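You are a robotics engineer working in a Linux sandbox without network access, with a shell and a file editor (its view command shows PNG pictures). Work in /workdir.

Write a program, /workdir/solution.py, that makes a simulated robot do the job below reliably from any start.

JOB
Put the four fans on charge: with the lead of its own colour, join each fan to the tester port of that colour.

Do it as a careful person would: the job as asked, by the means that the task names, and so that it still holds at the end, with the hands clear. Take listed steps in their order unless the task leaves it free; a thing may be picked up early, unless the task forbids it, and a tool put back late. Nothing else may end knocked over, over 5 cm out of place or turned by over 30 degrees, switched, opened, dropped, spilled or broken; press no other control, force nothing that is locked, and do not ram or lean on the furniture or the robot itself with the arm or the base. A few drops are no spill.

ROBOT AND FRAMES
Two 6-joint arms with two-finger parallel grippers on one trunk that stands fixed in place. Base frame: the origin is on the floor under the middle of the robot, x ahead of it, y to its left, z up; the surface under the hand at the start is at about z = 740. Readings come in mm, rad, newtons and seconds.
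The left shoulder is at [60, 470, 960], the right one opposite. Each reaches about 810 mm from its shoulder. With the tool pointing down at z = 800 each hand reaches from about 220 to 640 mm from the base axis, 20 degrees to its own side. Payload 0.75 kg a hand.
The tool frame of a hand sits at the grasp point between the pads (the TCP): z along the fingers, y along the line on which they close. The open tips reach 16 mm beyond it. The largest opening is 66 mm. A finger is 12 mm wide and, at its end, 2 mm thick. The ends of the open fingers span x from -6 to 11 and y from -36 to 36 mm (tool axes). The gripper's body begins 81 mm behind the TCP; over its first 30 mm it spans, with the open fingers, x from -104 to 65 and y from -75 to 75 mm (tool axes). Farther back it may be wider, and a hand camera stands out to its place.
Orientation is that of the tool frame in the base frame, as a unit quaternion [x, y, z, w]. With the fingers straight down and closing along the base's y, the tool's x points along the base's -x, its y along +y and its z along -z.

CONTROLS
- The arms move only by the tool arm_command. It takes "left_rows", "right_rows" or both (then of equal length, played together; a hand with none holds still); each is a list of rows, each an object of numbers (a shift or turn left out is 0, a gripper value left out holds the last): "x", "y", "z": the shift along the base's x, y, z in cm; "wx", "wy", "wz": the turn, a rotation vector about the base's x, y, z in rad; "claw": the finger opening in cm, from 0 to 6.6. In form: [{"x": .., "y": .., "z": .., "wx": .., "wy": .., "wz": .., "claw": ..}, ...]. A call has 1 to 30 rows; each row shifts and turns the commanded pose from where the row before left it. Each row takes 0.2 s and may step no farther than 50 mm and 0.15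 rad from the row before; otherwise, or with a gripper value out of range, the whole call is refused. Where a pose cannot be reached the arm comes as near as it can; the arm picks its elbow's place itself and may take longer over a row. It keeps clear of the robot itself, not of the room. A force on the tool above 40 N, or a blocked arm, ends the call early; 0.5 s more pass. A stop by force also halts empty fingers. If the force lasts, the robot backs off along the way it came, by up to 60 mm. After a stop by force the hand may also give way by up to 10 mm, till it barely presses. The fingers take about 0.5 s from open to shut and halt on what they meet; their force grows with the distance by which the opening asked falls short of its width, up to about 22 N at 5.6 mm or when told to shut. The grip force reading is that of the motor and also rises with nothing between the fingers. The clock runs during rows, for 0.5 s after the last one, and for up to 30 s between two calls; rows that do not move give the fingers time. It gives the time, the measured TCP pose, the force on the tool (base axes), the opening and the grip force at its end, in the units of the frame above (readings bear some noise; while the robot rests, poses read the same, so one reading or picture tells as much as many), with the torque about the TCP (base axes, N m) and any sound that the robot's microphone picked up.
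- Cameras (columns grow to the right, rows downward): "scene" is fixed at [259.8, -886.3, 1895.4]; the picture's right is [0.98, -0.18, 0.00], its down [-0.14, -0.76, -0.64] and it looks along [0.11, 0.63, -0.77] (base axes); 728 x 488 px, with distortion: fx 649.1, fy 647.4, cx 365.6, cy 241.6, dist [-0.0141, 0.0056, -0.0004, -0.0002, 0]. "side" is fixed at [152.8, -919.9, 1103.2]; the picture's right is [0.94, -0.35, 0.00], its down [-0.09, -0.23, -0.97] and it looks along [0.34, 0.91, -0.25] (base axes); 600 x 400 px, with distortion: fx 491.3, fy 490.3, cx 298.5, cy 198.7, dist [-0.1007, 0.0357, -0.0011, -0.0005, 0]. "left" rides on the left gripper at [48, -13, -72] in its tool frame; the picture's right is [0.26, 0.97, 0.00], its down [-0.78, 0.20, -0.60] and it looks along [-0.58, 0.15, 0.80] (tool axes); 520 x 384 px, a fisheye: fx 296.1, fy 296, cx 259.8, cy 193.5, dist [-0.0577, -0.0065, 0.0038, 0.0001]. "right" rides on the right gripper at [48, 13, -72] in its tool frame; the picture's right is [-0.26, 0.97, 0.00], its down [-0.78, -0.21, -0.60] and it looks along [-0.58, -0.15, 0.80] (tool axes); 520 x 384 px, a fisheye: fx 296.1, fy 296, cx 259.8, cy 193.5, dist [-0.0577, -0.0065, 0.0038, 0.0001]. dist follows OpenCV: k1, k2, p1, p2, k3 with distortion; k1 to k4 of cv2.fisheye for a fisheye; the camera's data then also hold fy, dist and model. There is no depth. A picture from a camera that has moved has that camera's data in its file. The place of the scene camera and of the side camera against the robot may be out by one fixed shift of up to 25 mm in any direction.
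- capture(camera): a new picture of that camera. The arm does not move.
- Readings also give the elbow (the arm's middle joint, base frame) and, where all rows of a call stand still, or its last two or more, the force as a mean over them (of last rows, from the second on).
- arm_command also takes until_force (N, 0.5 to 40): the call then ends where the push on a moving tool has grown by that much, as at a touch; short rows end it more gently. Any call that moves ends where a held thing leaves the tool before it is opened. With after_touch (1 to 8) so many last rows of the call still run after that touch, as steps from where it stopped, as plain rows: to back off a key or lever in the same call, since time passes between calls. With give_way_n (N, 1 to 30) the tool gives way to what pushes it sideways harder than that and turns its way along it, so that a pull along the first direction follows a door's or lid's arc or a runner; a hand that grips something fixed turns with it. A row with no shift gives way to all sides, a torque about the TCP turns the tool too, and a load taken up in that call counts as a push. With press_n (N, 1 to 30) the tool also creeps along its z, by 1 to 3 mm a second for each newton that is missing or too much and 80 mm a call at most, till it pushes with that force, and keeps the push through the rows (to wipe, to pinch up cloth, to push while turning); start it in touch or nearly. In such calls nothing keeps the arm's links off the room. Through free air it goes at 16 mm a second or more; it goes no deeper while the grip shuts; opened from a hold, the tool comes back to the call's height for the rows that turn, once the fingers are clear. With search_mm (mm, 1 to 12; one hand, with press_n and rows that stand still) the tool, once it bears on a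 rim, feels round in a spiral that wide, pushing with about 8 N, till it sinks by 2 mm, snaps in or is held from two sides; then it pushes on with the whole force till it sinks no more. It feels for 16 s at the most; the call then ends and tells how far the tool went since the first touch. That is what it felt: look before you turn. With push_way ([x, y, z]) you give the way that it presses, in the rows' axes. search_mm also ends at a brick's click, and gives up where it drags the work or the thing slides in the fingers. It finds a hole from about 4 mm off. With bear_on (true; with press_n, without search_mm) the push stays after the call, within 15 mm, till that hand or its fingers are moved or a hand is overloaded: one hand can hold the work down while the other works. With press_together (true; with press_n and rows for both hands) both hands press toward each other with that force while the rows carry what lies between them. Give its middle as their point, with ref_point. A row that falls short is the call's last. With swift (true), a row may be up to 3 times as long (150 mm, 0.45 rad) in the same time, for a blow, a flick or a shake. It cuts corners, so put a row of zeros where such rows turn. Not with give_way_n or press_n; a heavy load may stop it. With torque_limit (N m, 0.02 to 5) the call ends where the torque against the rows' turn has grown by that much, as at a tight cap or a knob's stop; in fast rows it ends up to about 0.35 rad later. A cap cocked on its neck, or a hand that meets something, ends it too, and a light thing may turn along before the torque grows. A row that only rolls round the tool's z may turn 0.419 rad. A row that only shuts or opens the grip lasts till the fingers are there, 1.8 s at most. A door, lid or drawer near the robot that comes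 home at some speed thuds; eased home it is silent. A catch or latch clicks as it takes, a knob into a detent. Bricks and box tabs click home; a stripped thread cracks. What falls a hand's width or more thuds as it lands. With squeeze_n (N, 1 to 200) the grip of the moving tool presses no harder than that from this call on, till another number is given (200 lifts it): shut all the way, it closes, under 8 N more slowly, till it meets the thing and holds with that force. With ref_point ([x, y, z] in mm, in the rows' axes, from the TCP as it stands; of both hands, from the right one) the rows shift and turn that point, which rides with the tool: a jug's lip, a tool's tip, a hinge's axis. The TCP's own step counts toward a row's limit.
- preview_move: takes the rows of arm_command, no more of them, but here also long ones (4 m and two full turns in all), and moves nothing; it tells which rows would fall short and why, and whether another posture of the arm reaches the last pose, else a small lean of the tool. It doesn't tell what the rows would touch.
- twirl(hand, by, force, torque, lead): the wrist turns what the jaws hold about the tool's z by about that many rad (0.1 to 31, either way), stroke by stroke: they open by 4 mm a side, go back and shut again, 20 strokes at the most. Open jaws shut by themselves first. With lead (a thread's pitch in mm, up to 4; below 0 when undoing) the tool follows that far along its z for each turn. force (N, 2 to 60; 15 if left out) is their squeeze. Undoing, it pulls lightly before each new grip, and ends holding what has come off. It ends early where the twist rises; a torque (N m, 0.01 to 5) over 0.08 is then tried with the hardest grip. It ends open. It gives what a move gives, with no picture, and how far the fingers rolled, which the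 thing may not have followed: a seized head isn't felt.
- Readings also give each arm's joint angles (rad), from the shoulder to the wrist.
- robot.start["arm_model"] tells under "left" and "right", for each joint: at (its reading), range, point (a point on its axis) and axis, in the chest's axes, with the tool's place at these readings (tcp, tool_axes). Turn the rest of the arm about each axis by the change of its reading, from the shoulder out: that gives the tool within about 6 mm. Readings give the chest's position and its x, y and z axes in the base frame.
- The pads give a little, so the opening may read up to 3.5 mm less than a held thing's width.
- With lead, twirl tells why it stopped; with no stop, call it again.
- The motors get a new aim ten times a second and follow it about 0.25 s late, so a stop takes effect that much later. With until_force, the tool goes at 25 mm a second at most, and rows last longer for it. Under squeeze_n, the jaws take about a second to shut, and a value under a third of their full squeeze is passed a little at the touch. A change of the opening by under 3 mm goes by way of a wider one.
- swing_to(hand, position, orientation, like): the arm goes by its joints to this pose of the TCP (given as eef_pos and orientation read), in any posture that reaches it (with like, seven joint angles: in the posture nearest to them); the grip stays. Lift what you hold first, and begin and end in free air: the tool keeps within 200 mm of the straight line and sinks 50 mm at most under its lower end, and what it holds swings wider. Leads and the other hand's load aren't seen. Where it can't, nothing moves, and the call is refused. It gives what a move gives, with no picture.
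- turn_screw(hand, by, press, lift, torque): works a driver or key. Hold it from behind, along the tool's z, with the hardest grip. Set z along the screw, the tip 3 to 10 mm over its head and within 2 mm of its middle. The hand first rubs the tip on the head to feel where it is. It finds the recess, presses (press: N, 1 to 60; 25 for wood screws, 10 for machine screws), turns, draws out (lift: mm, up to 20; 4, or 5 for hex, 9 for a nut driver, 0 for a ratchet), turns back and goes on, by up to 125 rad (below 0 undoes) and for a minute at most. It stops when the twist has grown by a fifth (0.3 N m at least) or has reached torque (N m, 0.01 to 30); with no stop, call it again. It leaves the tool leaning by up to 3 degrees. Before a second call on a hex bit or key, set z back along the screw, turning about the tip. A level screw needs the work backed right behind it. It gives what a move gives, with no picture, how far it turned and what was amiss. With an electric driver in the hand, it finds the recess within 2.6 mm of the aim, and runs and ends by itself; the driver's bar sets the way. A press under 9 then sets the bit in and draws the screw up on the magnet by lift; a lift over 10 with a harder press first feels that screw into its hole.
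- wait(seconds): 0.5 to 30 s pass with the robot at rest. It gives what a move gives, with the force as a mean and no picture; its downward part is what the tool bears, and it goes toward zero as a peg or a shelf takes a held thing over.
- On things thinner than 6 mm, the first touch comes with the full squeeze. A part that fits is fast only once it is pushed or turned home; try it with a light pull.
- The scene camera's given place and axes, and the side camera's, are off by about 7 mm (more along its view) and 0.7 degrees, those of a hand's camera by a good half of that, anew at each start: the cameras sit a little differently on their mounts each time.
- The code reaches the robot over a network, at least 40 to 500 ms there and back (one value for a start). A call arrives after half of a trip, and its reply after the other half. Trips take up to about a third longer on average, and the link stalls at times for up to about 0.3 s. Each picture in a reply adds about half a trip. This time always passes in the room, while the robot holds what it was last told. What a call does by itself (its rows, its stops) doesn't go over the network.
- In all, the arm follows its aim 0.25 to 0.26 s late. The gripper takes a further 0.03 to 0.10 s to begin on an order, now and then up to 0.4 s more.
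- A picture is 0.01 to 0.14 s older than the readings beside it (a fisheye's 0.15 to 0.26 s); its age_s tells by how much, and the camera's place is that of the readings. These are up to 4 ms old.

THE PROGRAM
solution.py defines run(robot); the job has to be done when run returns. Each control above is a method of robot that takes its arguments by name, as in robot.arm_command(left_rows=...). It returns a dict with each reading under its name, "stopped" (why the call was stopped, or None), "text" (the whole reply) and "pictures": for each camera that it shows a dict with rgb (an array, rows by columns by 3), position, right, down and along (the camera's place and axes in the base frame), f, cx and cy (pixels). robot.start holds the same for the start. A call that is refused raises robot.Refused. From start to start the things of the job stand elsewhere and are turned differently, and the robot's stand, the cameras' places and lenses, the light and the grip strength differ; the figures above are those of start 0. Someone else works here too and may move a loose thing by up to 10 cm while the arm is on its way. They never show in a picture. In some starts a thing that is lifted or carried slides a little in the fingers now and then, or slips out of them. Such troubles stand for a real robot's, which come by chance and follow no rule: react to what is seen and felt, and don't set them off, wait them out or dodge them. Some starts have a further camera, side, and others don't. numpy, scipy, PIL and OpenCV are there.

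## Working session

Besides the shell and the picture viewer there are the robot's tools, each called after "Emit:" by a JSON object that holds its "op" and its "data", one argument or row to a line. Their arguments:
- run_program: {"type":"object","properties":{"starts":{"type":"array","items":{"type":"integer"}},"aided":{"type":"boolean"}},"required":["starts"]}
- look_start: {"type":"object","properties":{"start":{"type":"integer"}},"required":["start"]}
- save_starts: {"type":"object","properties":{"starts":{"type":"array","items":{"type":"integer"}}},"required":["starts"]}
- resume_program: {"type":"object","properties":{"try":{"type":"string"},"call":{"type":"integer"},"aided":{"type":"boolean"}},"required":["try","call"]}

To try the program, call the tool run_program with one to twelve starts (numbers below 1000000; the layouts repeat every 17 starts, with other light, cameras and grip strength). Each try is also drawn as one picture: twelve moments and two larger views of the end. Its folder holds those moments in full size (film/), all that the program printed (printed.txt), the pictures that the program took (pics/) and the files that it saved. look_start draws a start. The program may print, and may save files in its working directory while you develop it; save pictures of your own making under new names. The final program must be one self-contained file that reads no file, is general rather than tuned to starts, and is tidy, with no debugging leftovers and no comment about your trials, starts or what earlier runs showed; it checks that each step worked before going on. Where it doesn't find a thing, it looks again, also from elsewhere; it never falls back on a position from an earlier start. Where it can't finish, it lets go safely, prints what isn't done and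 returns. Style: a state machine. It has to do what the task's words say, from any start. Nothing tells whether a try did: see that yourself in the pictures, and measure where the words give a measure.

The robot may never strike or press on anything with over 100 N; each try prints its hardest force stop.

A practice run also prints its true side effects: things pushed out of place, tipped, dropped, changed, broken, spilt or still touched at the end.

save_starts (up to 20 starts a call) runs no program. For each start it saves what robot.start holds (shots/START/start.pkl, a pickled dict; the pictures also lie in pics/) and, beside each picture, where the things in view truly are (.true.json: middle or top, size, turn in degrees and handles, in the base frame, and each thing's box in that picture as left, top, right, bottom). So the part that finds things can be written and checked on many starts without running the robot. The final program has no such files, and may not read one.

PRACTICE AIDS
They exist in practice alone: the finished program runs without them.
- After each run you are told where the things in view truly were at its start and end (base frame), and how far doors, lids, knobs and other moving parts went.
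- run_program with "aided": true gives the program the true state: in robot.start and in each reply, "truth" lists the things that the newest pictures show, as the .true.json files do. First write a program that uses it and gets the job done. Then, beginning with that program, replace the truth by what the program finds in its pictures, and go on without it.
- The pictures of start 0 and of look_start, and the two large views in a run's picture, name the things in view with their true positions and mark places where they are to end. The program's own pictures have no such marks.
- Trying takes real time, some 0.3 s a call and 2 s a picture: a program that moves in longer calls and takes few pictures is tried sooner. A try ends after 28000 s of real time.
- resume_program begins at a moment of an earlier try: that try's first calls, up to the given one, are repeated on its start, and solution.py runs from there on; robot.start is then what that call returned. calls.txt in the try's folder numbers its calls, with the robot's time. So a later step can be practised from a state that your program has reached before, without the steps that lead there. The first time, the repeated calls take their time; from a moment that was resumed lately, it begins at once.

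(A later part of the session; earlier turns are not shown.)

View /workdir/v/m.png

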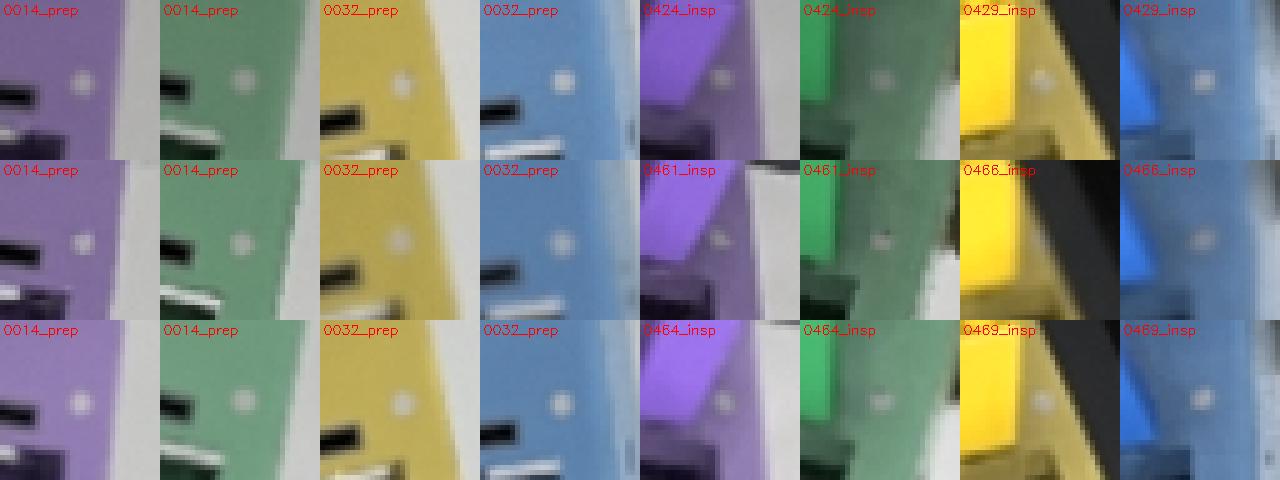

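```bash
cd /workdir && wc -l src/*.py && cat src/a_base.py src/b_view.py src/c_models.py
```

```text
   129 src/a_base.py
   182 src/b_view.py
   201 src/c_models.py
   323 src/d_arm.py
   189 src/e_plan.py
   278 src/f_find.py
   134 src/g_skills.py
   394 src/h_hands.py
   248 src/i_job.py
  2078 total
"""Join each of four fans to the tester port of its colour with the lead of that colour.

All places are in the bench frame: the origin lies on the table under the middle of the tester's
front, x points into the tester, y to the left and z up. Units are mm and rad. Each arm finds this
frame with its own camera and learns from it how far its readings are off.
"""
from collections import Counter, defaultdict, namedtuple
from copy import copy
from itertools import product

import cv2
import numpy as np
from scipy.ndimage import gaussian_filter1d
from scipy.optimize import least_squares
from scipy.sparse.csgraph import dijkstra
from scipy.spatial.transform import Rotation

TABLE_Z = 740.0
HUES = {"green": 139, "purple": 260, "blue": 218, "yellow": 47}
LEAD_SATURATIONS = {"green": 0.55, "purple": 0.5, "blue": 0.7, "yellow": 0.76}
CHROMA = {"green": (-0.6, 1.0, -0.4), "purple": (0.1, -1.0, 0.9),
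          "blue": (-0.9, -0.1, 1.0), "yellow": (0.65, 0.35, -1.0)}
LIGHT = (1 / 3, 1 / 3, 1 / 3)
DARK = (-1 / 3, -1 / 3, -1 / 3)
X, Y, Z = np.eye(3)

# The tester, its ports, and the fans in their holders.
TESTER_DEPTH, TESTER_HALF, TESTER_TOP = 120.0, 220.0, 55.1
PORT_YS, PORT_Z, PORT_RIM = (125.0, 42.0, -42.0, -125.0), 30.7, (7.31, 3.47)
PLATE_HALF, PLATE_ZS = 19.09, (15.12, 47.18)
LABEL_XS = (12.36, 31.15)
FAN_YS = (159.0, 53.0, -53.0, -159.0)
HOLDER_XS, HOLDER_HALF, HOLDER_TOP = (59.83, 103.44), 27.44, 93.0
HANDLE_XS, HANDLE_HALF, HANDLE_ROUND = (65.5, 97.4), 21.61, 3.0
SOCKET_Z, SOCKET_HOLE = 130.7, (4.79, 1.72)
LAMP_Y, LAMP_Z, LAMP_RADIUS = 13.66, 126.84, 1.86
HEAD_XS, HEAD_Z, HEAD_RADIUS = (65.3, 109.0), 213.5, 47.84
KNOB_XS, KNOB_RADIUS = (109.0, 122.0), 15.0
TAB_XS, TAB_END, TAB_TOP = (49.0, 71.0), 241.0, 6.0

# The table's near edge and its half length; the plate that the arms stand on (base frame).
TABLE_EDGE, TABLE_HALF = -235.0, 600.0
STAND_EDGE, STAND_TOP = 178.0, 828.0

# A plug's frame sits in the middle of its coloured body, with x toward the metal shell.
PlugShape = namedtuple("PlugShape", "length width height shell")
PLUGS = {"wide": PlugShape(28.0, 16.0, 9.0, 9.0), "narrow": PlugShape(28.0, 13.0, 8.2, 5.0)}
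Plug = namedtuple("Plug", "colour kind pose score distance", defaults=(1.0, 0.0))
OTHER_END = {"wide": "narrow", "narrow": "wide"}
PLUG_ROUND, SLEEVE_LENGTH = 1.2, 11.0
LEAD_LENGTH = 460.0  # From the middle of one plug to the middle of the other.
CLOSE_UP = 150.0  # From nearer than this, a picture shows which end of its lead a plug is and how it is tilted.
GLANCING = 0.13  # A glossy face seen at a flatter angle than this mirrors what lies behind it.

# The corner of the fingertips that lies lowest when the hand leans forward (tool frame).
TIP = np.array([8.45, 0.0, 16.0])


# ---------------------------------------------------------------- geometry

def unit(v):
    v = np.asarray(v, float)
    return v / np.maximum(np.linalg.norm(v, axis=-1, keepdims=True), 1e-12)


def turn(rotvec):
    return cv2.Rodrigues(np.asarray(rotvec, float))[0]


def frame(rotation=np.eye(3), place=(0, 0, 0)):
    pose = np.eye(4)
    pose[:3, :3], pose[:3, 3] = rotation, place
    return pose


def inverse(pose):
    return frame(pose[:3, :3].T, -pose[:3, :3].T @ pose[:3, 3])


def carry(pose, points):
    return np.asarray(points, float) @ pose[:3, :3].T + pose[:3, 3]


def nudged(pose, step):
    """The pose shifted by step[:3] and turned about its own origin by step[3:], in outer axes."""
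    return frame(turn(step[3:]) @ pose[:3, :3], pose[:3, 3] + step[:3])


def shifted(pose, offset):
    return frame(pose[:3, :3], pose[:3, 3] + offset)


def step_to(goal, pose):
    """The step that nudged() needs to take the pose to the goal."""
    rotvec = Rotation.from_matrix(goal[:3, :3] @ pose[:3, :3].T).as_rotvec()
    return np.r_[goal[:3, 3] - pose[:3, 3], rotvec]


def wrap(angle):
    return (angle + np.pi) % (2 * np.pi) - np.pi


def gap_between(first, second):
    return np.linalg.norm(first[:3, 3] - second[:3, 3])


def heading(yaw):
    return np.array([np.cos(yaw), np.sin(yaw), 0.0])


def yaw_of(pose):
    return np.arctan2(pose[1, 0], pose[0, 0])


def footprint(pose):
    """The level frame on the table under a pose."""
    return frame(turn(yaw_of(pose) * Z), pose[:3, 3] * (1, 1, 0))


def hand_pose(tip, yaw=0.0, lean=0.0, roll=0.0):
    """The tool pose with the fingertips at a place, leaning from the vertical toward a heading and to its left."""
    rotation = turn(yaw * Z) @ turn(roll * X) @ turn(-lean * Y) @ np.diag([-1.0, 1.0, -1.0])
    return frame(rotation, np.asarray(tip, float) - rotation @ TIP)


def box_corners(xs, ys, zs):
    return np.array([(x, y, z) for x in xs for y in ys for z in zs], float)


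# ---------------------------------------------------------------- pictures

def white_of(rgb):
    """The colour that the grey table and walls have in this picture."""
    pixels = rgb[::4, ::4].reshape(-1, 3).astype(float)
    pixels = pixels[(pixels.mean(1) > np.percentile(pixels.mean(1), 55)) & (pixels.max(1) < 253)]
    white = np.median(pixels, 0)
    grey = pixels[np.ptp(pixels / white, axis=1) < 0.1 * (pixels / white).mean(1)]
    if len(grey) < 50:
        return white
    return np.median(grey / grey.mean(1, keepdims=True), 0) * np.median(grey.mean(1))


class View:
    """A hand camera's picture, scaled so that the table is white, with its fisheye lens."""

    def __init__(self, picture, white):
        self.image = (picture["rgb"] / white).astype(np.float32)
        u, _, v = np.linalg.svd(np.array([picture[k] for k in ("right", "down", "along")]).T)
        self.read_pose = frame(u @ v, picture["position"])
        self.pose = self.read_pose
        self.focal = np.array([picture["f"], picture.get("fy", picture["f"])])
        self.centre = np.array([picture["cx"], picture["cy"]])
        self.dist = np.asarray(picture["dist"], float)
        self.hsv = cv2.cvtColor(cv2.GaussianBlur(self.image, (0, 0), 0.6), cv2.COLOR_RGB2HSV)
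        rows, columns = np.indices(self.image.shape[:2])
        self.usable = (np.hypot(columns - self.centre[0], rows - self.centre[1]) < 280).astype(np.uint8)
        self.usable[:3], self.usable[-3:], self.usable[:, :3], self.usable[:, -3:] = 0, 0, 0, 0

    def _stretch(self, angle):
        k, a = self.dist, angle * angle
        return 1 + a * (k[0] + a * (k[1] + a * (k[2] + a * k[3])))

    def project(self, points, camera=None):
        camera = self.pose if camera is None else camera
        local = (np.asarray(points, float) - camera[:3, 3]) @ camera[:3, :3]
        radius = np.maximum(np.hypot(local[..., 0], local[..., 1]), 1e-9)
        angle = np.minimum(np.arctan2(radius, local[..., 2]), 1.5)
        return local[..., :2] * (angle * self._stretch(angle) / radius)[..., None] * self.focal + self.centre

    def rays(self, pixels):
        flat = (np.asarray(pixels, float) - self.centre) / self.focal
        radius = np.maximum(np.linalg.norm(flat, axis=-1, keepdims=True), 1e-9)
        angle = radius
        for _ in range(10):
            angle = radius / self._stretch(angle)
        return np.concatenate([flat * np.sin(angle) / radius, np.cos(angle)], -1) @ self.pose[:3, :3].T

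    def on_plane(self, pixels, axis, level):
        rays = self.rays(pixels)
        return self.pose[:3, 3] + rays * ((level - self.pose[axis, 3]) / rays[..., axis])[..., None]

    def colour_mask(self, colour, saturation=0.3):
        hue, sat, value = np.moveaxis(self.hsv, -1, 0)
        return ((np.abs(hue - HUES[colour]) < 18) & (sat > saturation) & (sat * value > 0.05)).astype(np.uint8)

    def lead_mask(self, colour, share=0.55):
        return self.colour_mask(colour, share * LEAD_SATURATIONS[colour])

    def share(self, mask, part):
        """How much of what shows of a part of the picture a mask covers; a half if nothing of it shows."""
        part = part & self.usable
        return (np.count_nonzero(part & mask) + 1) / (np.count_nonzero(part) + 2)

    def without(self, mask):
        """The same picture with a part of it put out of use."""
        view = copy(self)
        view.usable = self.usable & (1 - mask)
        return view

    def past_other_leads(self, colour):
        return self.without(grown(np.max([self.lead_mask(other) for other in HUES if other != colour], 0), 2))

    def hull_mask(self, solids, camera=None, margin=0):
        """Where convex solids, each given by points on its outline, lie in the picture."""
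        camera = self.pose if camera is None else camera
        mask = np.zeros(self.image.shape[:2], np.uint8)
        for points in solids:
            if ((points - camera[:3, 3]) @ camera[:3, 2]).max() > 0:
                hull = cv2.convexHull(np.round(self.project(points, camera) * 16).astype(np.int32))
                cv2.fillConvexPoly(mask, hull, 1, shift=4)
        return grown(mask, margin)


def disc(radius):
    return cv2.getStructuringElement(cv2.MORPH_ELLIPSE, (2 * radius + 1, 2 * radius + 1))


def grown(mask, radius):
    return cv2.dilate(mask, disc(radius)) if radius else mask


def sample(image, pixels, smooth=True):
    pixels = np.asarray(pixels, np.float32)
    grid = pixels if pixels.ndim == 3 else pixels[None]
    values = cv2.remap(image, grid[..., 0], grid[..., 1], cv2.INTER_LINEAR if smooth else cv2.INTER_NEAREST)
    return values if pixels.ndim == 3 else values[0]


class Edges:
    """Points on a model's edges. Across each, going outward, a weighted sum of colours drops."""

    def __init__(self):
        self.items = []

    def line(self, start, end, outward, colour, count, radius=0.0, group=""):
        start, end = np.asarray(start, float), np.asarray(end, float)
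        for share in (np.arange(count) + 0.5) / count:
            self.items.append((start + share * (end - start), unit(end - start), outward, colour, radius, group))

    def rectangle(self, middle, half_width, half_height, colour, counts, corner, sign=1, group=""):
        for side in (1, -1):
            mid, half = middle + side * half_height * Z, (half_width - corner) * Y
            self.line(mid - half, mid + half, sign * side * Z, colour, counts[0], group=group)
            mid, half = middle + side * half_width * Y, (half_height - corner) * Z
            self.line(mid - half, mid + half, sign * side * Y, colour, counts[1], group=group)

    def done(self):
        columns = list(zip(*self.items))
        self.point, self.along, self.outward, self.colour, self.radius = (np.array(c, float) for c in columns[:5])
        self.group = np.array(columns[5])
        return self

    def outline(self, view, camera):
        """The pixels of the points and the outward normals there."""
        across = unit(np.cross(self.along, self.point - camera[:3, 3]))
        across *= np.sign((across * self.outward).sum(1))[:, None]
        points = self.point + across * self.radius[:, None]
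        pixels, ahead, beside = view.project([points, points + 0.1 * self.along, points + 0.1 * across], camera)
        normals = unit(ahead - pixels)[:, ::-1] * (1, -1)
        return pixels, normals * np.sign(((beside - pixels) * normals).sum(1))[:, None]


def find_drops(image, pixels, normals, colours, reach, mask=None):
    """How far along each normal the sharpest drop lies, and how steep it is.

    With a mask, any change of colour counts as a drop, but only where the normal leaves the mask.
    """
    steps = np.arange(-reach - 3, reach + 3.01, 0.5)
    lines = pixels[:, None] + steps[:, None] * normals[:, None]
    sideways = normals[:, None, ::-1] * (1, -1)
    slopes = -2 * gaussian_filter1d(sum(sample(image, lines + k * sideways) for k in (-1, 0, 1)) / 3, 1.4, 1, order=1)
    if mask is None:
        slope, leaving = np.einsum("nsc,nc->ns", slopes, colours), 1
    else:
        inside = sample(mask.astype(np.float32), lines)
        slope, leaving = np.linalg.norm(slopes, axis=-1), np.maximum(inside[:, 1:-11] - inside[:, 10:-2], 0)
    inner = slope[:, 6:-6]
    peaks = (inner >= slope[:, 5:-7]) & (inner >= slope[:, 7:-5])
    strength = np.where(peaks, inner * leaving, 0)
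    best = (strength * np.exp(-0.5 * (steps[6:-6] / (1.2 * reach)) ** 2)).argmax(1)
    rows = np.arange(len(pixels))
    before, at, after = (slope[rows, best + k] for k in (5, 6, 7))
    return steps[best + 6] + 0.25 * (before - after) / np.minimum(before - 2 * at + after, -1e-6), strength[rows, best]


Fit = namedtuple("Fit", "step information pull seen matched")


def fit_edges(view, edges, place_camera, covariance, reaches, start=None, mask=None):
    """Fit the parameters of place_camera, which have this covariance about 0, to the picture's edges."""
    prior = np.linalg.inv(covariance)
    step = np.zeros(len(prior)) if start is None else np.array(start, float)
    probes = np.diag(0.01 / np.sqrt(np.diag(prior)))
    for reach in reaches:
        pixels, normals = edges.outline(view, place_camera(step))
        offsets, steepness = find_drops(view.image, pixels, normals, edges.colour, reach, mask)
        seen = sample(view.usable, pixels, smooth=False) > 0
        found = seen & (steepness > 0.022)
        jacobian = np.array([((edges.outline(view, place_camera(step + p))[0] - pixels) * normals).sum(1) / p.sum()
                             for p in probes]).T
        change = np.zeros(len(step))
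        for scale in (0.6 * reach, 0.35 * reach, 0.2 * reach, 0.2 * reach):
            errors = offsets - jacobian @ change
            weights = found / (1 + (errors / (2 * scale)) ** 2) ** 2 / 0.45 ** 2
            information = jacobian.T @ (jacobian * weights[:, None])
            pull = jacobian.T @ (weights * (offsets + jacobian @ step))
            change = np.linalg.solve(information + prior, pull) - step
        step = step + change
    return Fit(step, information, pull, seen, found & (np.abs(offsets - jacobian @ change) < 0.8))


# ---------------------------------------------------------------- models of the things

def finger_edges(opening):
    edges = Edges()
    for side in (1, -1):
        front, back, heel, outer, root = np.array([
            (8.45, 0.08, 16.0), (-1.25, -0.12, 15.6), (-11.7, 2.71, -14.0), (8.45, 1.58, 16.0), (14.55, 14.13, -14.0),
        ]) * (1, side, 1) + side * opening / 2 * Y
        edges.line(0.9 * front + 0.1 * back, 0.1 * front + 0.9 * back, Z - side * Y, DARK, 6)
        edges.line(0.9 * back + 0.1 * heel, heel, -X - side * Y, DARK, 12)
        edges.line(0.9 * outer + 0.1 * root, 0.2 * outer + 0.8 * root, X + side * Y + Z, DARK, 12)
    return edges.done()


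def finger_solids(opening):
    tip = [(8.45, 0, 16), (8.45, 1.5, 16), (-1.25, -0.2, 15.6), (-1.25, 1.5, 15.6)]
    middle = [(14.6, 2.7, -14), (14.6, 14.1, -14), (-11.7, 2.6, -14), (-11.7, 14.1, -14)]
    knuckle = [(18, 4.5, -32), (18, 27, -32), (-18, 4.3, -32), (-18, 27, -32)]
    root = [(20, 5, -40), (20, 42, -40), (20, 5, -65), (20, 42, -65), (-28, 6, -60), (-28, 42, -60)]
    return [np.array(part) * (1, side, 1) + side * opening / 2 * Y
            for side in (1, -1) for part in (tip + middle, middle + knuckle, knuckle + root)]


def ring(middle, radius, count=16):
    angles = np.arange(count) * 2 * np.pi / count
    return middle + radius * (np.cos(angles)[:, None] * Y + np.sin(angles)[:, None] * Z)


def tester_solids(xs, zs):
    """A slab as long as the tester, in short pieces since the lens bends long edges."""
    cuts = np.linspace(-TESTER_HALF, TESTER_HALF, 13)
    return [box_corners(xs, ys, zs) for ys in zip(cuts, cuts[1:])]


def fan_solids():
    solids = []
    for y in FAN_YS:
        solids.append(box_corners(HOLDER_XS, (y - HOLDER_HALF - 2, y + HOLDER_HALF + 2), (TESTER_TOP, HOLDER_TOP)))
        solids.append(box_corners(HANDLE_XS, (y - HANDLE_HALF, y + HANDLE_HALF), (HOLDER_TOP, HEAD_Z)))
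        solids.append(np.vstack([ring(np.array([x, y, HEAD_Z]), HEAD_RADIUS + 1) for x in HEAD_XS]))
    return solids


def bench_edges(eye, port_colours, fan_colours):
    """The edges of the tester and of the fans that show from this place."""
    edges = Edges()
    if eye[0] < -20:
        for y, colour in zip(PORT_YS, port_colours):
            middle = np.array([0, y, np.mean(PLATE_ZS)])
            edges.rectangle(middle, PLATE_HALF, np.ptp(PLATE_ZS) / 2, CHROMA[colour], (8, 6), 4, group="plate")
            if np.linalg.norm(middle - eye) < 190:
                edges.rectangle(np.array([0, y, PORT_Z]), *PORT_RIM, CHROMA[colour], (4, 2), 1.5, -1, "port " + colour)
    if eye[2] > TESTER_TOP + 40:
        for x, outward in zip(LABEL_XS, (-X, X)):
            edges.line((x, -80, TESTER_TOP), (x, 80, TESTER_TOP), outward, LIGHT, 14, group="label")
    for y, colour in zip(FAN_YS, fan_colours):
        if colour is None:
            continue
        wood, paint = CHROMA["yellow"], CHROMA[colour]
        if eye[2] > TESTER_TOP + 15:
            edges.line((HOLDER_XS[0], y - 25, TESTER_TOP), (HOLDER_XS[0], y + 25, TESTER_TOP), -Z, wood, 7, group="holder")
        for side in (1, -1):
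            aside = side * (eye[1] - y)
            if abs(aside - HOLDER_HALF) > 3:
                foot = np.array([HOLDER_XS[int(aside > HOLDER_HALF)], y + side * HOLDER_HALF, TESTER_TOP])
                edges.line(foot + 3 * Z, foot + 33 * Z, side * Y, wood, 5, group="holder")
            half = HANDLE_HALF - HANDLE_ROUND
            x = HANDLE_XS[1] - HANDLE_ROUND if aside > half else HANDLE_XS[0] + HANDLE_ROUND
            edges.line((x, y + side * half, 102), (x, y + side * half, 145), side * Y, paint, 6, HANDLE_ROUND, "handle")
        socket = np.array([HANDLE_XS[0], y, SOCKET_Z])
        if np.linalg.norm(socket - eye) < 190:
            edges.rectangle(socket, *SOCKET_HOLE, LIGHT, (4, 1), 1.0, -1, "socket " + colour)
        middle = np.array([HEAD_XS[0], y, HEAD_Z])
        for point in ring(middle, HEAD_RADIUS, 20):
            outward = unit(point - middle)
            if (point - eye) @ outward > 0:
                along = 0.1 * np.cross(X, outward)
                edges.line(point - along, point + along, outward, paint, 1, group="head")
    return edges.done()


def plug_edges(shape, colour, eye, count=7):
    """The outline of a plug's body from this place in the plug's frame, but for where the sleeve covers it."""
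    edges, axes = Edges(), np.eye(3)
    half = np.array(shape[:3]) / 2 - PLUG_ROUND
    facing = half + GLANCING * np.linalg.norm(eye)
    for run in range(3):
        a, b = (run + 1) % 3, (run + 2) % 3
        for sign_a, sign_b in ((1, 1), (1, -1), (-1, 1), (-1, -1)):
            if (sign_a * eye[a] > facing[a]) != (sign_b * eye[b] > facing[b]):
                outward = sign_a * axes[a] + sign_b * axes[b]
                end = 0.92 * half[run] * axes[run]
                edges.line(half * outward - end, half * outward + end, outward, CHROMA[colour],
                           max(2, round(count * half[run] / 8)), PLUG_ROUND, "xyz"[run])
    return edges.done()


def plug_body(shape):
    half = np.array(shape[:3]) / 2 - 0.3
    return box_corners(*zip(-half, half))


def plug_sleeve(shape, length=SLEEVE_LENGTH):
    back = -shape.length / 2
    return np.vstack([ring(back * X, 3.2, 8), ring((back - length) * X, 2.2, 8)])


def plug_solids(plug, tail=SLEEVE_LENGTH):
    """A plug's body, and its sleeve with the start of the cable, where the plug is."""
    shape = PLUGS[plug.kind]
    return [carry(plug.pose, solid) for solid in (plug_body(shape), plug_sleeve(shape, tail))]


def nose_of(plug):
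    shape = PLUGS[plug.kind]
    return carry(plug.pose, (shape.length / 2 + shape.shell) * X)


def depth_of(shape, rotation):
    """How far a plug's lowest corner lies under its middle."""
    return np.abs(rotation[2]) @ shape[:3] / 2


def resting(shape, place, yaw, pitch=0.0, roll=0.0):
    """The pose of a plug that touches a level surface at a place."""
    rotation = turn(yaw * Z) @ turn(pitch * Y) @ turn(roll * X)
    return frame(rotation, place + depth_of(shape, rotation) * Z)


def level_of(plug):
    """The height of what a plug lies on. Up to a few thicknesses of cable, that is the table."""
    level = plug.pose[2, 3] - depth_of(PLUGS[plug.kind], plug.pose[:3, :3])
    return level if level > 14 else 0.0


def tilt_of(plug):
    """How far a plug's nose points down and how far it is rolled off its broad face, if that showed clearly."""
    if plug.distance > CLOSE_UP or plug.score < 0.7:
        return 0.0, 0.0
    x, y, z = plug.pose[2, :3]
    return -np.arcsin(x), wrap(2 * np.arctan2(y, z)) / 2


def box_points(xs, ys, zs, pitch=11.0):
    """Points all over the surface of a box."""
    grid = np.stack(np.meshgrid(*[np.linspace(a, b, int(np.ceil((b - a) / pitch)) + 1) for a, b in (xs, ys, zs)]), -1)
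    inner = np.zeros(grid.shape[:3], bool)
    inner[1:-1, 1:-1, 1:-1] = True
    return grid[~inner]


HAND_BODY = np.vstack([
    box_points((-22, 24), (-75, 75), (-112, -80)),                                            # rail
    box_points((-32, 28), (-28, 28), (-215, -112)),                                           # motors
    box_points((24, 66), (-24, 24), (-92, -62)),                                              # camera
    box_points((-75, -32), (-21, 21), (-138, -118)),                                          # bracket
    carry(frame(turn(0.436 * Y), (-84, 0, -105)), box_points((-22, 22), (-21, 21), (-28, 0))),  # housing
])


def fingertips(opening):
    return box_corners((-1.25, TIP[0]), (-opening / 2, opening / 2), TIP[2:])


def finger_points(opening):
    points = []
    for solid in finger_solids(opening):
        half = len(solid) // 2
        points += [share * solid[:half] + (1 - share) * solid[-half:] for share in np.linspace(0, 1, 5)]
    return np.vstack(points)


def seated_pose(kind, y):
    """Where a plug sits in the port or in the fan at this place."""
    face = (0, y, PORT_Z) if kind == "wide" else (HANDLE_XS[0], y, SOCKET_Z)
    return frame(place=face - PLUGS[kind].length / 2 * X)


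def beyond(values, span):
    return np.maximum(span[0] - values, values - span[1])


def outside(*gaps):
    """The distance from a solid, given the gaps to it in directions at right angles; below 0 inside."""
    gaps = np.array(gaps)
    return np.sqrt(np.square(np.maximum(gaps, 0)).sum(0)) + np.minimum(gaps.max(0), 0)


def distance_to_bench(points):
    """How far each point lies outside the tester, the holders and the fans."""
    x, y, z = points.T
    aside = np.abs(y - np.array(FAN_YS)[:, None]).min(0)
    radius = np.hypot(aside, z - HEAD_Z)
    return np.min([outside(beyond(x, (0, TESTER_DEPTH)), np.abs(y) - TESTER_HALF, z - TESTER_TOP),
                   outside(beyond(x, TAB_XS), np.abs(y) - TAB_END, z - TAB_TOP),
                   outside(beyond(x, HOLDER_XS), aside - HOLDER_HALF, z - HOLDER_TOP),
                   outside(beyond(x, HANDLE_XS), aside - HANDLE_HALF, z - HEAD_Z),
                   outside(beyond(x, HEAD_XS), radius - HEAD_RADIUS),
                   outside(beyond(x, KNOB_XS), radius - KNOB_RADIUS)], 0)
```

```bash
cd /workdir && cat src/d_arm.py src/e_plan.py
```

```text
# ---------------------------------------------------------------- the arms

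class Chain:
    """Forward and inverse kinematics of one arm, in the base frame."""

    JOINTS = [0, 1, 3, 4, 5, 6]
    MASSES = np.array([0.8, 0.79, 0.32, 0.41, 0.115, 0.85])
    MARGINS = np.array([0.3, 0.02, 0.4, 0.12, 0.1, 0.1])
    LEAST_WRIST_BEND = 0.13  # Rows cannot take the wrist through its straight position.

    def __init__(self, start, side):
        model = start["arm_model"][side]
        chest = frame(np.array(start["chest axes"]).T, start["chest position"])
        self.rest = np.array(model["at"])[self.JOINTS]
        self.limits = np.array(model["range"])[self.JOINTS] + self.MARGINS[:, None] * (1, -1)
        self.limits[4, 0] = self.LEAST_WRIST_BEND
        self.points = carry(chest, np.array(model["point"])[self.JOINTS])
        self.axes = unit(np.array(model["axis"])[self.JOINTS] @ chest[:3, :3].T)
        u, _, v = np.linalg.svd(np.array(model["tool_axes"]).T)
        self.tool = chest @ frame(u @ v, model["tcp"])

    def forward(self, angles):
        """The tool's pose, and a point on each joint's axis and its direction."""
        pose, points, axes = np.eye(4), [], []
        for point, axis, angle in zip(self.points, self.axes, angles - self.rest):
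            points.append(carry(pose, point))
            axes.append(pose[:3, :3] @ axis)
            rotation = turn(axis * angle)
            pose = pose @ frame(rotation, point - rotation @ point)
        return pose @ self.tool, np.array(points), np.array(axes)

    def pose(self, angles):
        return self.forward(angles)[0]

    def jacobian(self, angles):
        pose, points, axes = self.forward(angles)
        return np.vstack([np.cross(axes, pose[:3, 3] - points).T, axes.T])

    def weight_torques(self, angles):
        pose, points, axes = self.forward(angles)
        middles = np.vstack([0.45 * points[:5] + 0.55 * points[1:], carry(pose, (-20, 0, -90))])
        moments = [(self.MASSES[i:, None] * (middles[i:] - points[i])).sum(0) for i in range(6)]
        return (np.cross(moments, -0.00981 * Z) * axes).sum(1)

    def _fold(self, wrist):
        """The arm's heading, the upper arm's lean and the elbow's bend that put the wrist at a place."""
        upper, fore = np.linalg.norm(self.points[[2, 4]] - self.points[[1, 2]], axis=1)
        x, y, z = wrist - self.points[1]
        bend = np.arccos(np.clip((x * x + y * y + z * z - upper ** 2 - fore ** 2) / (2 * upper * fore), -1, 1))
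        lean = np.arctan2(np.hypot(x, y), z) - np.arctan2(fore * np.sin(bend), upper + fore * np.cos(bend))
        return np.array([np.arctan2(y, x) * self.axes[0, 2], lean, bend])

    def solve(self, goal):
        """The joint angles for a pose. A second pass makes up for the rounding in the arm's model."""
        angles = self._closed_form(goal)
        return angles + wrap(angles - self._closed_form(self.pose(angles)))

    def _closed_form(self, goal):
        wrist = carry(goal @ inverse(self.tool), self.points[4])
        arm = self.rest[:3] + self._fold(wrist) - self._fold(self.points[4])
        pose, _, axes = self.forward(np.r_[arm, 0, 0, 0])
        basis = np.array([axes[3], axes[4], np.cross(axes[3], axes[4])])
        m = basis @ goal[:3, :3] @ pose[:3, :3].T @ basis.T
        twist, bend = np.arctan2(m[1, 0], -m[2, 0]), np.arccos(np.clip(m[0, 0], -1, 1))
        roll = np.arctan2(m[0, 1], m[0, 2]) * np.sign(axes[3] @ axes[5])
        return np.r_[arm, twist, bend, roll]

    def allows(self, angles):
        return bool(np.all((angles > self.limits[:, 0]) & (angles < self.limits[:, 1])))


class Calibration:
    """A Kalman filter on what lies between an arm's readings and its true pose in the bench frame."""

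    SPREAD = np.r_[0.012, 0.015, 0.015, 0.04, 0.04, 0.04,      # joint offsets
                   0.002, 0.003, 0.015, 0.015,                 # sag of four joints under weight
                   1.5, 1.5, 1.5, 0.004, 0.004, 0.004,         # place of the tool on the wrist
                   25, 25, 3, 0.004, 0.004, 0.03]              # place of the bench
    SLOP = np.diag(np.square([0.4, 0.4, 0.4, 0.0018, 0.0018, 0.0018]))

    def __init__(self, chain):
        self.chain = chain
        self.reset(np.array([0, 0, TABLE_Z]))

    def reset(self, bench_place):
        self.bench = frame(place=-np.asarray(bench_place, float))
        self.state = np.zeros(len(self.SPREAD))
        self.covariance = np.diag(self.SPREAD ** 2)

    def _bending(self, angles, state):
        return state[:6] + np.r_[0, state[6:10], 0] * self.chain.weight_torques(angles)

    def _ends(self, state):
        """The base's true pose in the bench frame, and the tool's on the wrist."""
        return nudged(np.eye(4), state[16:]) @ self.bench, nudged(np.eye(4), state[10:16])

    def true_pose(self, angles, read_pose=None, state=None):
        state = self.state if state is None else state
        base, tool = self._ends(state)
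        pose = self.chain.pose(angles + self._bending(angles, state))
        if read_pose is not None:
            pose = pose @ inverse(self.chain.pose(angles)) @ read_pose
        return base @ pose @ tool

    def angles_for(self, goal):
        """The joint readings at which the tool truly has this pose."""
        base, tool = self._ends(self.state)
        bent = self.chain.solve(inverse(base) @ goal @ inverse(tool))
        return bent - self._bending(bent - self.state[:6], self.state)

    def predict(self, angles, read_pose, mount):
        """A camera's true pose and how it depends on the state."""
        pose = self.true_pose(angles, read_pose) @ mount
        columns = [step_to(self.true_pose(angles, read_pose, self.state + probe) @ mount, pose) / probe.sum()
                   for probe in np.diag(0.01 * self.SPREAD)]
        return pose, np.array(columns).T

    def update(self, jacobian, information, pull):
        blur = np.linalg.inv(np.eye(6) + information @ self.SLOP)
        self.covariance = np.linalg.inv(np.linalg.inv(self.covariance) + jacobian.T @ blur @ information @ jacobian)
        self.state = self.state + self.covariance @ jacobian.T @ blur @ pull


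class Arm:
    """Moves one arm to true poses in the bench frame, making up for its soft and sticky joints."""

    FRICTION = np.array([0.003, 0.0195, 0.008, 0.0025, 0.004, 0.004])
    SAG = np.array([0.0, 0.0029, 0.0015, 0.0069, 0.0049, 0.0])
    STIFFNESS = np.array([135.0, 265.0, 250.0, 85.0, 200.0, 60.0])
    ROW_KEYS, ROW_UNITS, PAUSE = ("x", "y", "z", "wx", "wy", "wz"), (10, 10, 10, 1, 1, 1), np.zeros(6)

    def __init__(self, robot, side):
        self.robot, self.side = robot, side
        self.sign = 1 if side == "left" else -1
        self.chain = Chain(robot.start, side)
        self.calibration = Calibration(self.chain)
        self.held = None  # The plug in the fingers, with its pose in the tool frame.
        self.heard = set()
        self.refused = []  # Postures at which the robot would meet itself.
        self.note(robot.start)
        self.bias = np.zeros(6)
        self.command = self.chain.pose(0.28 * self.angles + 0.72 * self.resting_aim(self.angles))  # Friction bears the rest.
        self.usual_lag = np.zeros(3)
        self.slop = np.eye(4)
        picture = robot.start["pictures"].get(side) or robot.capture(camera=side)["pictures"][side]
        self.white = white_of(picture["rgb"])
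        self.read_mount = inverse(self.read_pose) @ View(picture, self.white).read_pose
        self.mount = self.read_mount

    def note(self, reply):
        side = self.side
        self.reply = reply
        self.read_pose = frame(Rotation.from_quat(reply[side + "_orientation"]).as_matrix(), reply[side + "_eef_pos"])
        self.angles = self.chain.solve(self.read_pose)
        self.opening = reply[side + "_width"]
        self.force = np.array(reply[side + "_ft_force"])
        self.heard |= {sound for sound in ("snap", "pop") if sound in str(reply.get("heard"))}

    @property
    def pose(self):
        return self.calibration.true_pose(self.angles, self.read_pose) @ self.slop

    @property
    def tip(self):
        return carry(self.pose, TIP)

    @property
    def shoulder(self):
        return carry(self.calibration.bench, self.chain.points[1])

    @property
    def aim(self):
        return self.chain.solve(self.command)

    @property
    def lag(self):
        return self.command[:3, 3] - self.read_pose[:3, 3]

    def resting_aim(self, angles):
        """The aim that holds the joints at these angles against the arm's weight."""
        return angles + self.bias - self.SAG * self.chain.weight_torques(angles)

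    def angles_for(self, goal):
        return self.calibration.angles_for(goal @ inverse(self.slop))

    def posture_for(self, goal):
        """The joint angles for a pose, or None if it is out of reach."""
        angles = self.angles_for(goal)
        return angles if self.chain.allows(angles) else None

    def balks_at(self, angles):
        return any(np.abs(angles - refused)[:3].max() < 0.12 for refused in self.refused)

    def jacobian(self, point):
        """How a point of the tool and the tool's axes follow the joints."""
        jacobian = self.chain.jacobian(self.angles)
        jacobian[:3] += np.cross(jacobian[3:].T, self.read_pose[:3, :3] @ point).T
        return np.kron(np.eye(2), (self.pose @ inverse(self.read_pose))[:3, :3]) @ jacobian

    def give(self):
        """By how many mm the fingertips yield to each newton from below."""
        return (self.jacobian(TIP)[2] ** 2 / self.STIFFNESS).sum() / 1000

    def rows_by(self, step, stride):
        """Rows that nudge the command by a step, in whole tenths of a mm, no farther than the stride at a time."""
        count = int(max(1, np.ceil(np.linalg.norm(step[:3]) / stride), np.ceil(np.linalg.norm(step[3:]) / 0.13)))
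        shifts = np.diff(np.round(np.linspace(np.zeros(3), step[:3], count + 1), 1), axis=0)
        self.command = nudged(self.command, np.r_[shifts.sum(0), step[3:]])
        return [np.r_[shift, step[3:] / count] for shift in shifts]

    def rows_to(self, aim, stride):
        return self.rows_by(step_to(self.chain.pose(aim), self.command), stride)

    def rows_along(self, shift, stride):
        return self.rows_by(np.r_[(self.read_pose @ inverse(self.pose))[:3, :3] @ shift, 0, 0, 0], stride)

    def send(self, rows, opening):
        """Make one call, unless the robot refuses it or foresees that it would fall short."""
        claw = {} if opening is None else {"claw": float(opening) / 10}
        order = {self.side + "_rows": [dict(zip(self.ROW_KEYS, map(float, row / self.ROW_UNITS)), **claw) for row in rows]}
        try:
            far = np.linalg.norm(np.cumsum(rows, 0)[:, :3], axis=1).max() > 15
            if far and "fall short" in self.robot.preview_move(**order)["text"]:
                return False
            self.note(self.robot.arm_command(**order))
        except self.robot.Refused:
            return False
        return True

    def play(self, rows, opening=None, rest=0):
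        """Run the rows; tells whether the arm went all the way."""
        rows = rows + rest * [self.PAUSE]
        for first in range(0, len(rows), 30):
            if not self.send(rows[first:first + 30], opening):
                self.refused.append(self.aim)
                for row in rows[first:][::-1]:
                    self.command = nudged(self.command, -row)
                return False
            if self.reply["stopped"] or "out of reach" in self.reply["text"]:
                self.command = self.read_pose
                return False
        return True

    def follow(self, path, opening=None, stride=40.0, rest=0, touching=False):
        """Go through sets of joint angles, all joints moving evenly, so that the wrist bends as planned."""
        rows, aim, angles = [], self.aim, self.angles
        for target in path:
            lag = self.FRICTION * np.clip((target - angles) / 0.004, -1, 1)
            end = self.resting_aim(target) + lag
            step = step_to(self.chain.pose(end), self.chain.pose(aim))
            count = int(max(1.1 * np.linalg.norm(step[:3]) / stride, np.linalg.norm(step[3:]) / 0.115,
                            np.abs(end - aim).max() / 0.13)) + 1
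            rows += [self.PAUSE] if rows else []
            for between in np.linspace(aim, end, count + 1)[1:]:
                rows += self.rows_to(between, 48)
            aim, angles = end, target
        done = self.play(rows, opening, rest)
        if done and not touching:
            self.learn_bias(angles, 0.4 * (np.abs(lag) >= self.FRICTION))
        return done

    def move(self, *goals, **options):
        """A short move, which is left undone if it would take a joint past its limit."""
        path = [self.angles_for(goal) for goal in goals]
        if np.abs(np.diff([self.angles] + path, axis=0)).max() > np.pi:
            return False
        return self.follow(np.clip(path, *(self.chain.limits + (-0.05, 0.02)).T), **options)

    def learn_bias(self, wanted, gain):
        """Learn from a miss in free air. A large one shows that the robot aims elsewhere than was thought."""
        miss = step_to(self.chain.pose(wanted), self.read_pose)
        if np.linalg.norm(miss[:3]) > 15 or np.linalg.norm(miss[3:]) > 0.08:
            self.command = nudged(self.command, -miss)
        elif wanted[4] > 0.25:
            self.bias = np.clip(self.bias + gain * (wanted - self.angles), -0.03, 0.03)

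    def run_up(self, goal, offset):
        """Come to the goal slowly from an offset, so that each joint has taken up its friction on the way."""
        end = self.angles_for(goal)
        start = self.angles_for(shifted(goal, offset))
        aim = self.resting_aim(end) + self.FRICTION * np.clip((end - start) / 0.006, -1, 1)
        ramp = step_to(self.chain.pose(end), self.chain.pose(start)) * (1, 1, 1, 0, 0, 0)
        rows = self.rows_by(step_to(nudged(self.chain.pose(aim), -ramp), self.command), 30) + [self.PAUSE]
        done = self.play(rows + self.rows_by(ramp, 3))
        if done:
            self.learn_bias(end, 0.6)
        self.usual_lag = self.lag
        return done

    def creep(self, point, place, stride=3.0):
        """Carry on from a run-up till a point of the tool is at a place. A turn would make the wrist jump."""
        done = self.play(self.rows_along(place - carry(self.pose, point) + self.usual_lag - self.lag, stride))
        self.usual_lag = 0.55 * self.usual_lag + 0.45 * self.lag
        return done

    def push(self, point, shift, force):
        """Shift a point of the tool, and strain the joints so that it pushes with so much more force."""
        jacobian = self.jacobian(point)
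        change = np.linalg.solve(jacobian, np.r_[shift, 0, 0, 0]) + jacobian[:3].T @ force / 1000 / self.STIFFNESS
        return self.play(self.rows_to(self.aim + change, 1.5))

    def settle(self, goal, sink):
        """Come straight down to a pose from just above it, and a little beyond so as to touch."""
        return self.play(self.rows_along(carry(goal, TIP) - self.tip - sink * Z, 5))

    def relax(self):
        """Take the strain out of the joints, so that the hand stays put when it lets go."""
        self.play(self.rows_to(self.resting_aim(self.angles), 4))

    def grip(self, opening, rest=2):
        return self.play([], opening, rest)

    def capture(self):
        view = View(self.robot.capture(camera=self.side)["pictures"][self.side], self.white)
        view.read_tool = view.read_pose @ inverse(self.read_mount)
        view.pose = self.calibration.true_pose(self.angles, view.read_tool) @ self.slop @ self.mount
        return view

    def look(self):
        view = self.capture()
        return view.without(view.hull_mask(finger_solids(self.opening), self.mount, margin=3))


# ---------------------------------------------------------------- planning

LEAN = np.radians(32)  # So far the hand has to lean to clear the fans' heads when it plugs in.
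GRIP_BEHIND = 2.0      # The fingertips take a plug so far behind its middle that they stay off the socket.
FOREARM_RADIUS = 36.0
ARCH_HALF = 235.0      # A lead that is plugged in at both ends arches over the table within so far of the middle.

Grip = namedtuple("Grip", "arm pose opening cost")


def hover_over(pose):
    return shifted(pose, 30 * Z - 8 * pose[:3, 2])


def drawn_back(pose):
    return shifted(pose, -32 * pose[:3, 2])


def under_arches(places):
    return (np.abs(places[..., 1]) < ARCH_HALF) & (places[..., 0] < TESTER_DEPTH)


def before_ports(place):
    return abs(place[1]) < PORT_YS[0] + 55 and -130 < place[0] < 0


def cheapest(grips):
    return min(filter(None, grips), key=lambda grip: grip.cost, default=None)


class Room:
    """What an arm has to keep clear of, and ways round it."""

    def __init__(self, stand_edge):
        self.stand_edge = stand_edge
        self.seated = {}

    def distance(self, points):
        x, y, z = points.T
        gaps = [distance_to_bench(points), outside(x - self.stand_edge, z - STAND_TOP + TABLE_Z)]
        for plug in self.seated.values():
            px, py, pz = plug.pose[:3, 3]
            gaps.append(outside(beyond(x - px, (-40, 14)), np.abs(y - py) - 8, np.abs(z - pz) - 5))
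        return np.min(gaps, 0)

    def clearance(self, arm, angles, opening):
        """The gap between the room and the hand, the forearm and what is held. The fingers may touch the table."""
        pose = arm.calibration.true_pose(angles)
        body = carry(pose, HAND_BODY)
        elbow, wrist = carry(arm.calibration.bench, arm.chain.forward(angles)[1][[2, 4]])
        points = [finger_points(opening)] + (plug_solids(arm.held) + [nose_of(arm.held)] if arm.held else [])
        return min(self.distance(np.vstack([body, carry(pose, np.vstack(points))])).min(), body[:, 2].min(),
                   self.distance(np.linspace(elbow, wrist, 15)).min() - FOREARM_RADIUS)

    def room_at(self, arm, pose, opening):
        angles = arm.posture_for(pose)
        return -np.inf if angles is None or arm.balks_at(angles) else self.clearance(arm, angles, opening)

    def anchor_of(self, plug):
        """The other end of a plug's lead, if that is plugged in."""
        return self.seated.get((plug.colour, OTHER_END[plug.kind]))

    def slack(self, plug, places):
        """How much cable would be left over with a plug at these places."""
        anchor = self.anchor_of(plug)
        if anchor is None:
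            return np.full(np.shape(places)[:-1], LEAD_LENGTH)
        return LEAD_LENGTH - 70 - np.linalg.norm(places - carry(anchor.pose, -45 * X), axis=-1)

    def leg_cost(self, arm, ends, opening, height, least):
        """The length of a move by the joints, with more for going low or close by things; infinite if blocked."""
        first, last = (arm.calibration.true_pose(angles) for angles in ends)
        length = np.linalg.norm(step_to(last, first) * (1, 1, 1, 90, 90, 90)) + 30 * abs(ends[1][3] - ends[0][3])
        count = int(length / 18) + 1
        cost = 30.0
        for angles in np.linspace(*ends, 2 * count + 1)[1::2]:
            gap = self.clearance(arm, angles, opening)
            tip = carry(arm.calibration.true_pose(angles), TIP)
            if gap < least or tip[2] < min(25, carry(first, TIP)[2] - 2):
                return np.inf
            toll = 1 + max(0, 35 - gap) / 8 + 2 * (tip[2] < height - 20)
            if arm.held:
                slack, slack_now = self.slack(arm.held, np.array([tip, arm.tip]))
                if slack < min(0, slack_now - 12):
                    return np.inf
                trails_over_bench = distance_to_bench(tip[None] * (1, 1, 0) + 20 * Z)[0] < 25
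                toll += 6 * trails_over_bench + max(0, 50 - slack) / 15
            cost += toll * length / count
        return cost

    def route(self, arm, goal, opening, height):
        """Sets of joint angles that take the arm to a pose with its fingertips at about this height, or None."""
        end = arm.posture_for(goal)
        if end is None or self.clearance(arm, end, opening) < -3:
            return None
        nodes = [arm.angles, end]
        for pose in (arm.pose, goal):
            tip = carry(pose, TIP)
            raised = shifted(pose, max(0, height - tip[2]) * Z)
            outward = np.sign(tip[1]) * Y
            stops = [raised, shifted(raised, 130 * outward), shifted(pose, 130 * outward + 30 * Z),
                     shifted(raised, -70 * X), shifted(pose, -70 * X), shifted(pose, -70 * pose[:3, 2]),
                     shifted(pose, (-80, 0, height) + 290 * outward - tip)]
            stops += [hand_pose((x, 0, z) + 340 * outward, 0, 0.3) for x in (-70, 90) for z in (height, 280)]
            nodes += [angles for angles in map(arm.posture_for, stops) if not (angles is None or arm.balks_at(angles))]
        gaps = [self.clearance(arm, angles, opening) for angles in nodes]
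        least = min(12, gaps[0] - 2, gaps[1] - 2)
        nodes = [angles for angles, gap in zip(nodes, gaps) if gap >= least]
        poses = [arm.calibration.true_pose(angles) for angles in nodes]
        costs = np.array([[30 + np.linalg.norm(step_to(a, b) * (1, 1, 1, 90, 90, 90)) for a in poses] for b in poses])
        checked = set()
        while True:
            total, before = dijkstra(costs, indices=0, return_predecessors=True)
            if np.isinf(total[1]):
                return None
            order = [1]
            while order[0] != 0:
                order.insert(0, before[order[0]])
            legs = [leg for leg in zip(order, order[1:]) if leg not in checked]
            if not legs:
                return [nodes[i] for i in order[1:]]
            for a, b in legs:
                costs[a, b] = self.leg_cost(arm, (nodes[a], nodes[b]), opening, height, least)
                checked.add((a, b))

    def viewpoint(self, arm, spot):
        """A pose from which the hand's camera has a clear view of a spot, as straight down as can be, or None."""
        x, y, _ = spot - arm.shoulder
        choices = product((0, 0.6, -0.6, 1.3, -1.3, 2.0, -2.0), (-0.3, 0.0, 0.3, -0.7), (250, 330, 180))
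        for swing, lean, distance in sorted(choices, key=lambda c: abs(c[0]) + abs(c[1] + 0.3) + abs(c[2] - 250) / 150):
            pose = hand_pose((0, 0, 0), np.arctan2(y, x) + swing, lean)
            camera = pose @ arm.mount
            eye = spot - distance * unit(camera[:3, 2] - 0.15 * camera[:3, 1])
            pose = shifted(pose, eye - camera[:3, 3])
            if self.distance(np.linspace(spot, eye, 30)).min() > 0 and self.room_at(arm, pose, 66) > 25:
                return pose
        return None

    def check_grip(self, arm, pose, opening, cost):
        """A grip with the fingers at this pose, if the arm has room for it and for coming down to it."""
        low, high = arm.posture_for(pose), arm.posture_for(hover_over(pose))
        if low is None or high is None or np.abs(high - low).max() > 1.0 or arm.balks_at(high):
            return None
        gap = min(self.clearance(arm, angles, opening) for angles in (low, high))
        reach = np.linalg.norm(pose[:3, 3] - arm.shoulder) + 0.3 * gap_between(pose, arm.pose)
        return Grip(arm, pose, opening, cost + max(0, 16 - gap) / 8 + reach / 1000) if gap > 4 else None

    def plugging_grip(self, arm, plug, roll):
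        """A grip from behind with which the hand can plug in. The jaws straighten a plug that lies a little askew."""
        shape, pitch = PLUGS[plug.kind], tilt_of(plug)[0]
        place = plug.pose[:3, 3] * (1, 1, 0) + level_of(plug) * Z
        lying = resting(shape, place, yaw_of(plug.pose), pitch if pitch > 0.15 else 0, roll)
        tip, opening = (-GRIP_BEHIND, 0, -shape.height / 2), shape.width + 17 - 10 * abs(roll)
        return cheapest(self.check_grip(arm, lying @ hand_pose(tip, skew, LEAN + more), opening, 5 * abs(more) + 2 * abs(skew))
                        for skew, more in product((0, 0.15, -0.15, 0.3, -0.3), (0, 0.08)))

    def first_choice(self, arm, costs, pose_for, opening):
        """The cheapest grip among some choices, for each of which there is a cost and a pose."""
        best = None
        for choice in sorted(costs, key=costs.get):
            if best and costs[choice] + 0.7 >= best.cost:
                break
            best = cheapest([best, self.check_grip(arm, pose_for(*choice), opening, costs[choice])])
        return best

    def any_grip(self, arm, plug, opening):
        """The most upright grip across a plug that the arm has room for."""
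        def pose_for(flip, skew, lean, roll):
            pose = hand_pose((0, 0, 0), yaw_of(plug.pose) + flip + skew, lean, roll)
            tips = carry(pose, fingertips(opening))
            return shifted(pose, np.r_[plug.pose[:2, 3] - tips[:, :2].mean(0), level_of(plug) - tips[:, 2].min()])

        choices = product((0, np.pi), (0, 0.25, -0.25), (0.2, 0.55, -0.2, -0.5), (0, 0.2, -0.2))
        costs = {choice: np.abs(np.subtract(choice, (0, 0, 0.3, 0))) @ (0.15, 2, 0.5, 3) for choice in choices}
        return self.first_choice(arm, costs, pose_for, opening)

    def pressing_grip(self, arm, plug):
        """The most upright pose that the arm has room for with its shut fingertips on top of a plug."""
        def pose_for(ahead, yaw, lean, roll):
            pose = hand_pose((0, 0, 0), yaw, lean, roll)
            top = carry(plug.pose, ahead * X) + depth_of(PLUGS[plug.kind], plug.pose[:3, :3]) * Z
            tips = carry(pose, fingertips(0))
            touch = np.average(tips, 0, np.exp(-tips[:, 2]))
            return shifted(pose, np.r_[top[:2], max(top[2], 8)] - touch)

        choices = product((0, 7), np.radians(np.arange(-180, 180, 15)), (0.3, 0.55, 0.15, 0, -0.15, -0.3, -0.45),
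                          (0, 0.3, -0.3, 0.55, -0.55, 0.75, -0.75))
        costs = {choice: np.abs(np.subtract(choice, (0, 0, 0.3, 0))) @ (0.04, 0.1, 0.5, 1.5) for choice in choices}
        return self.first_choice(arm, costs, pose_for, 0)
```

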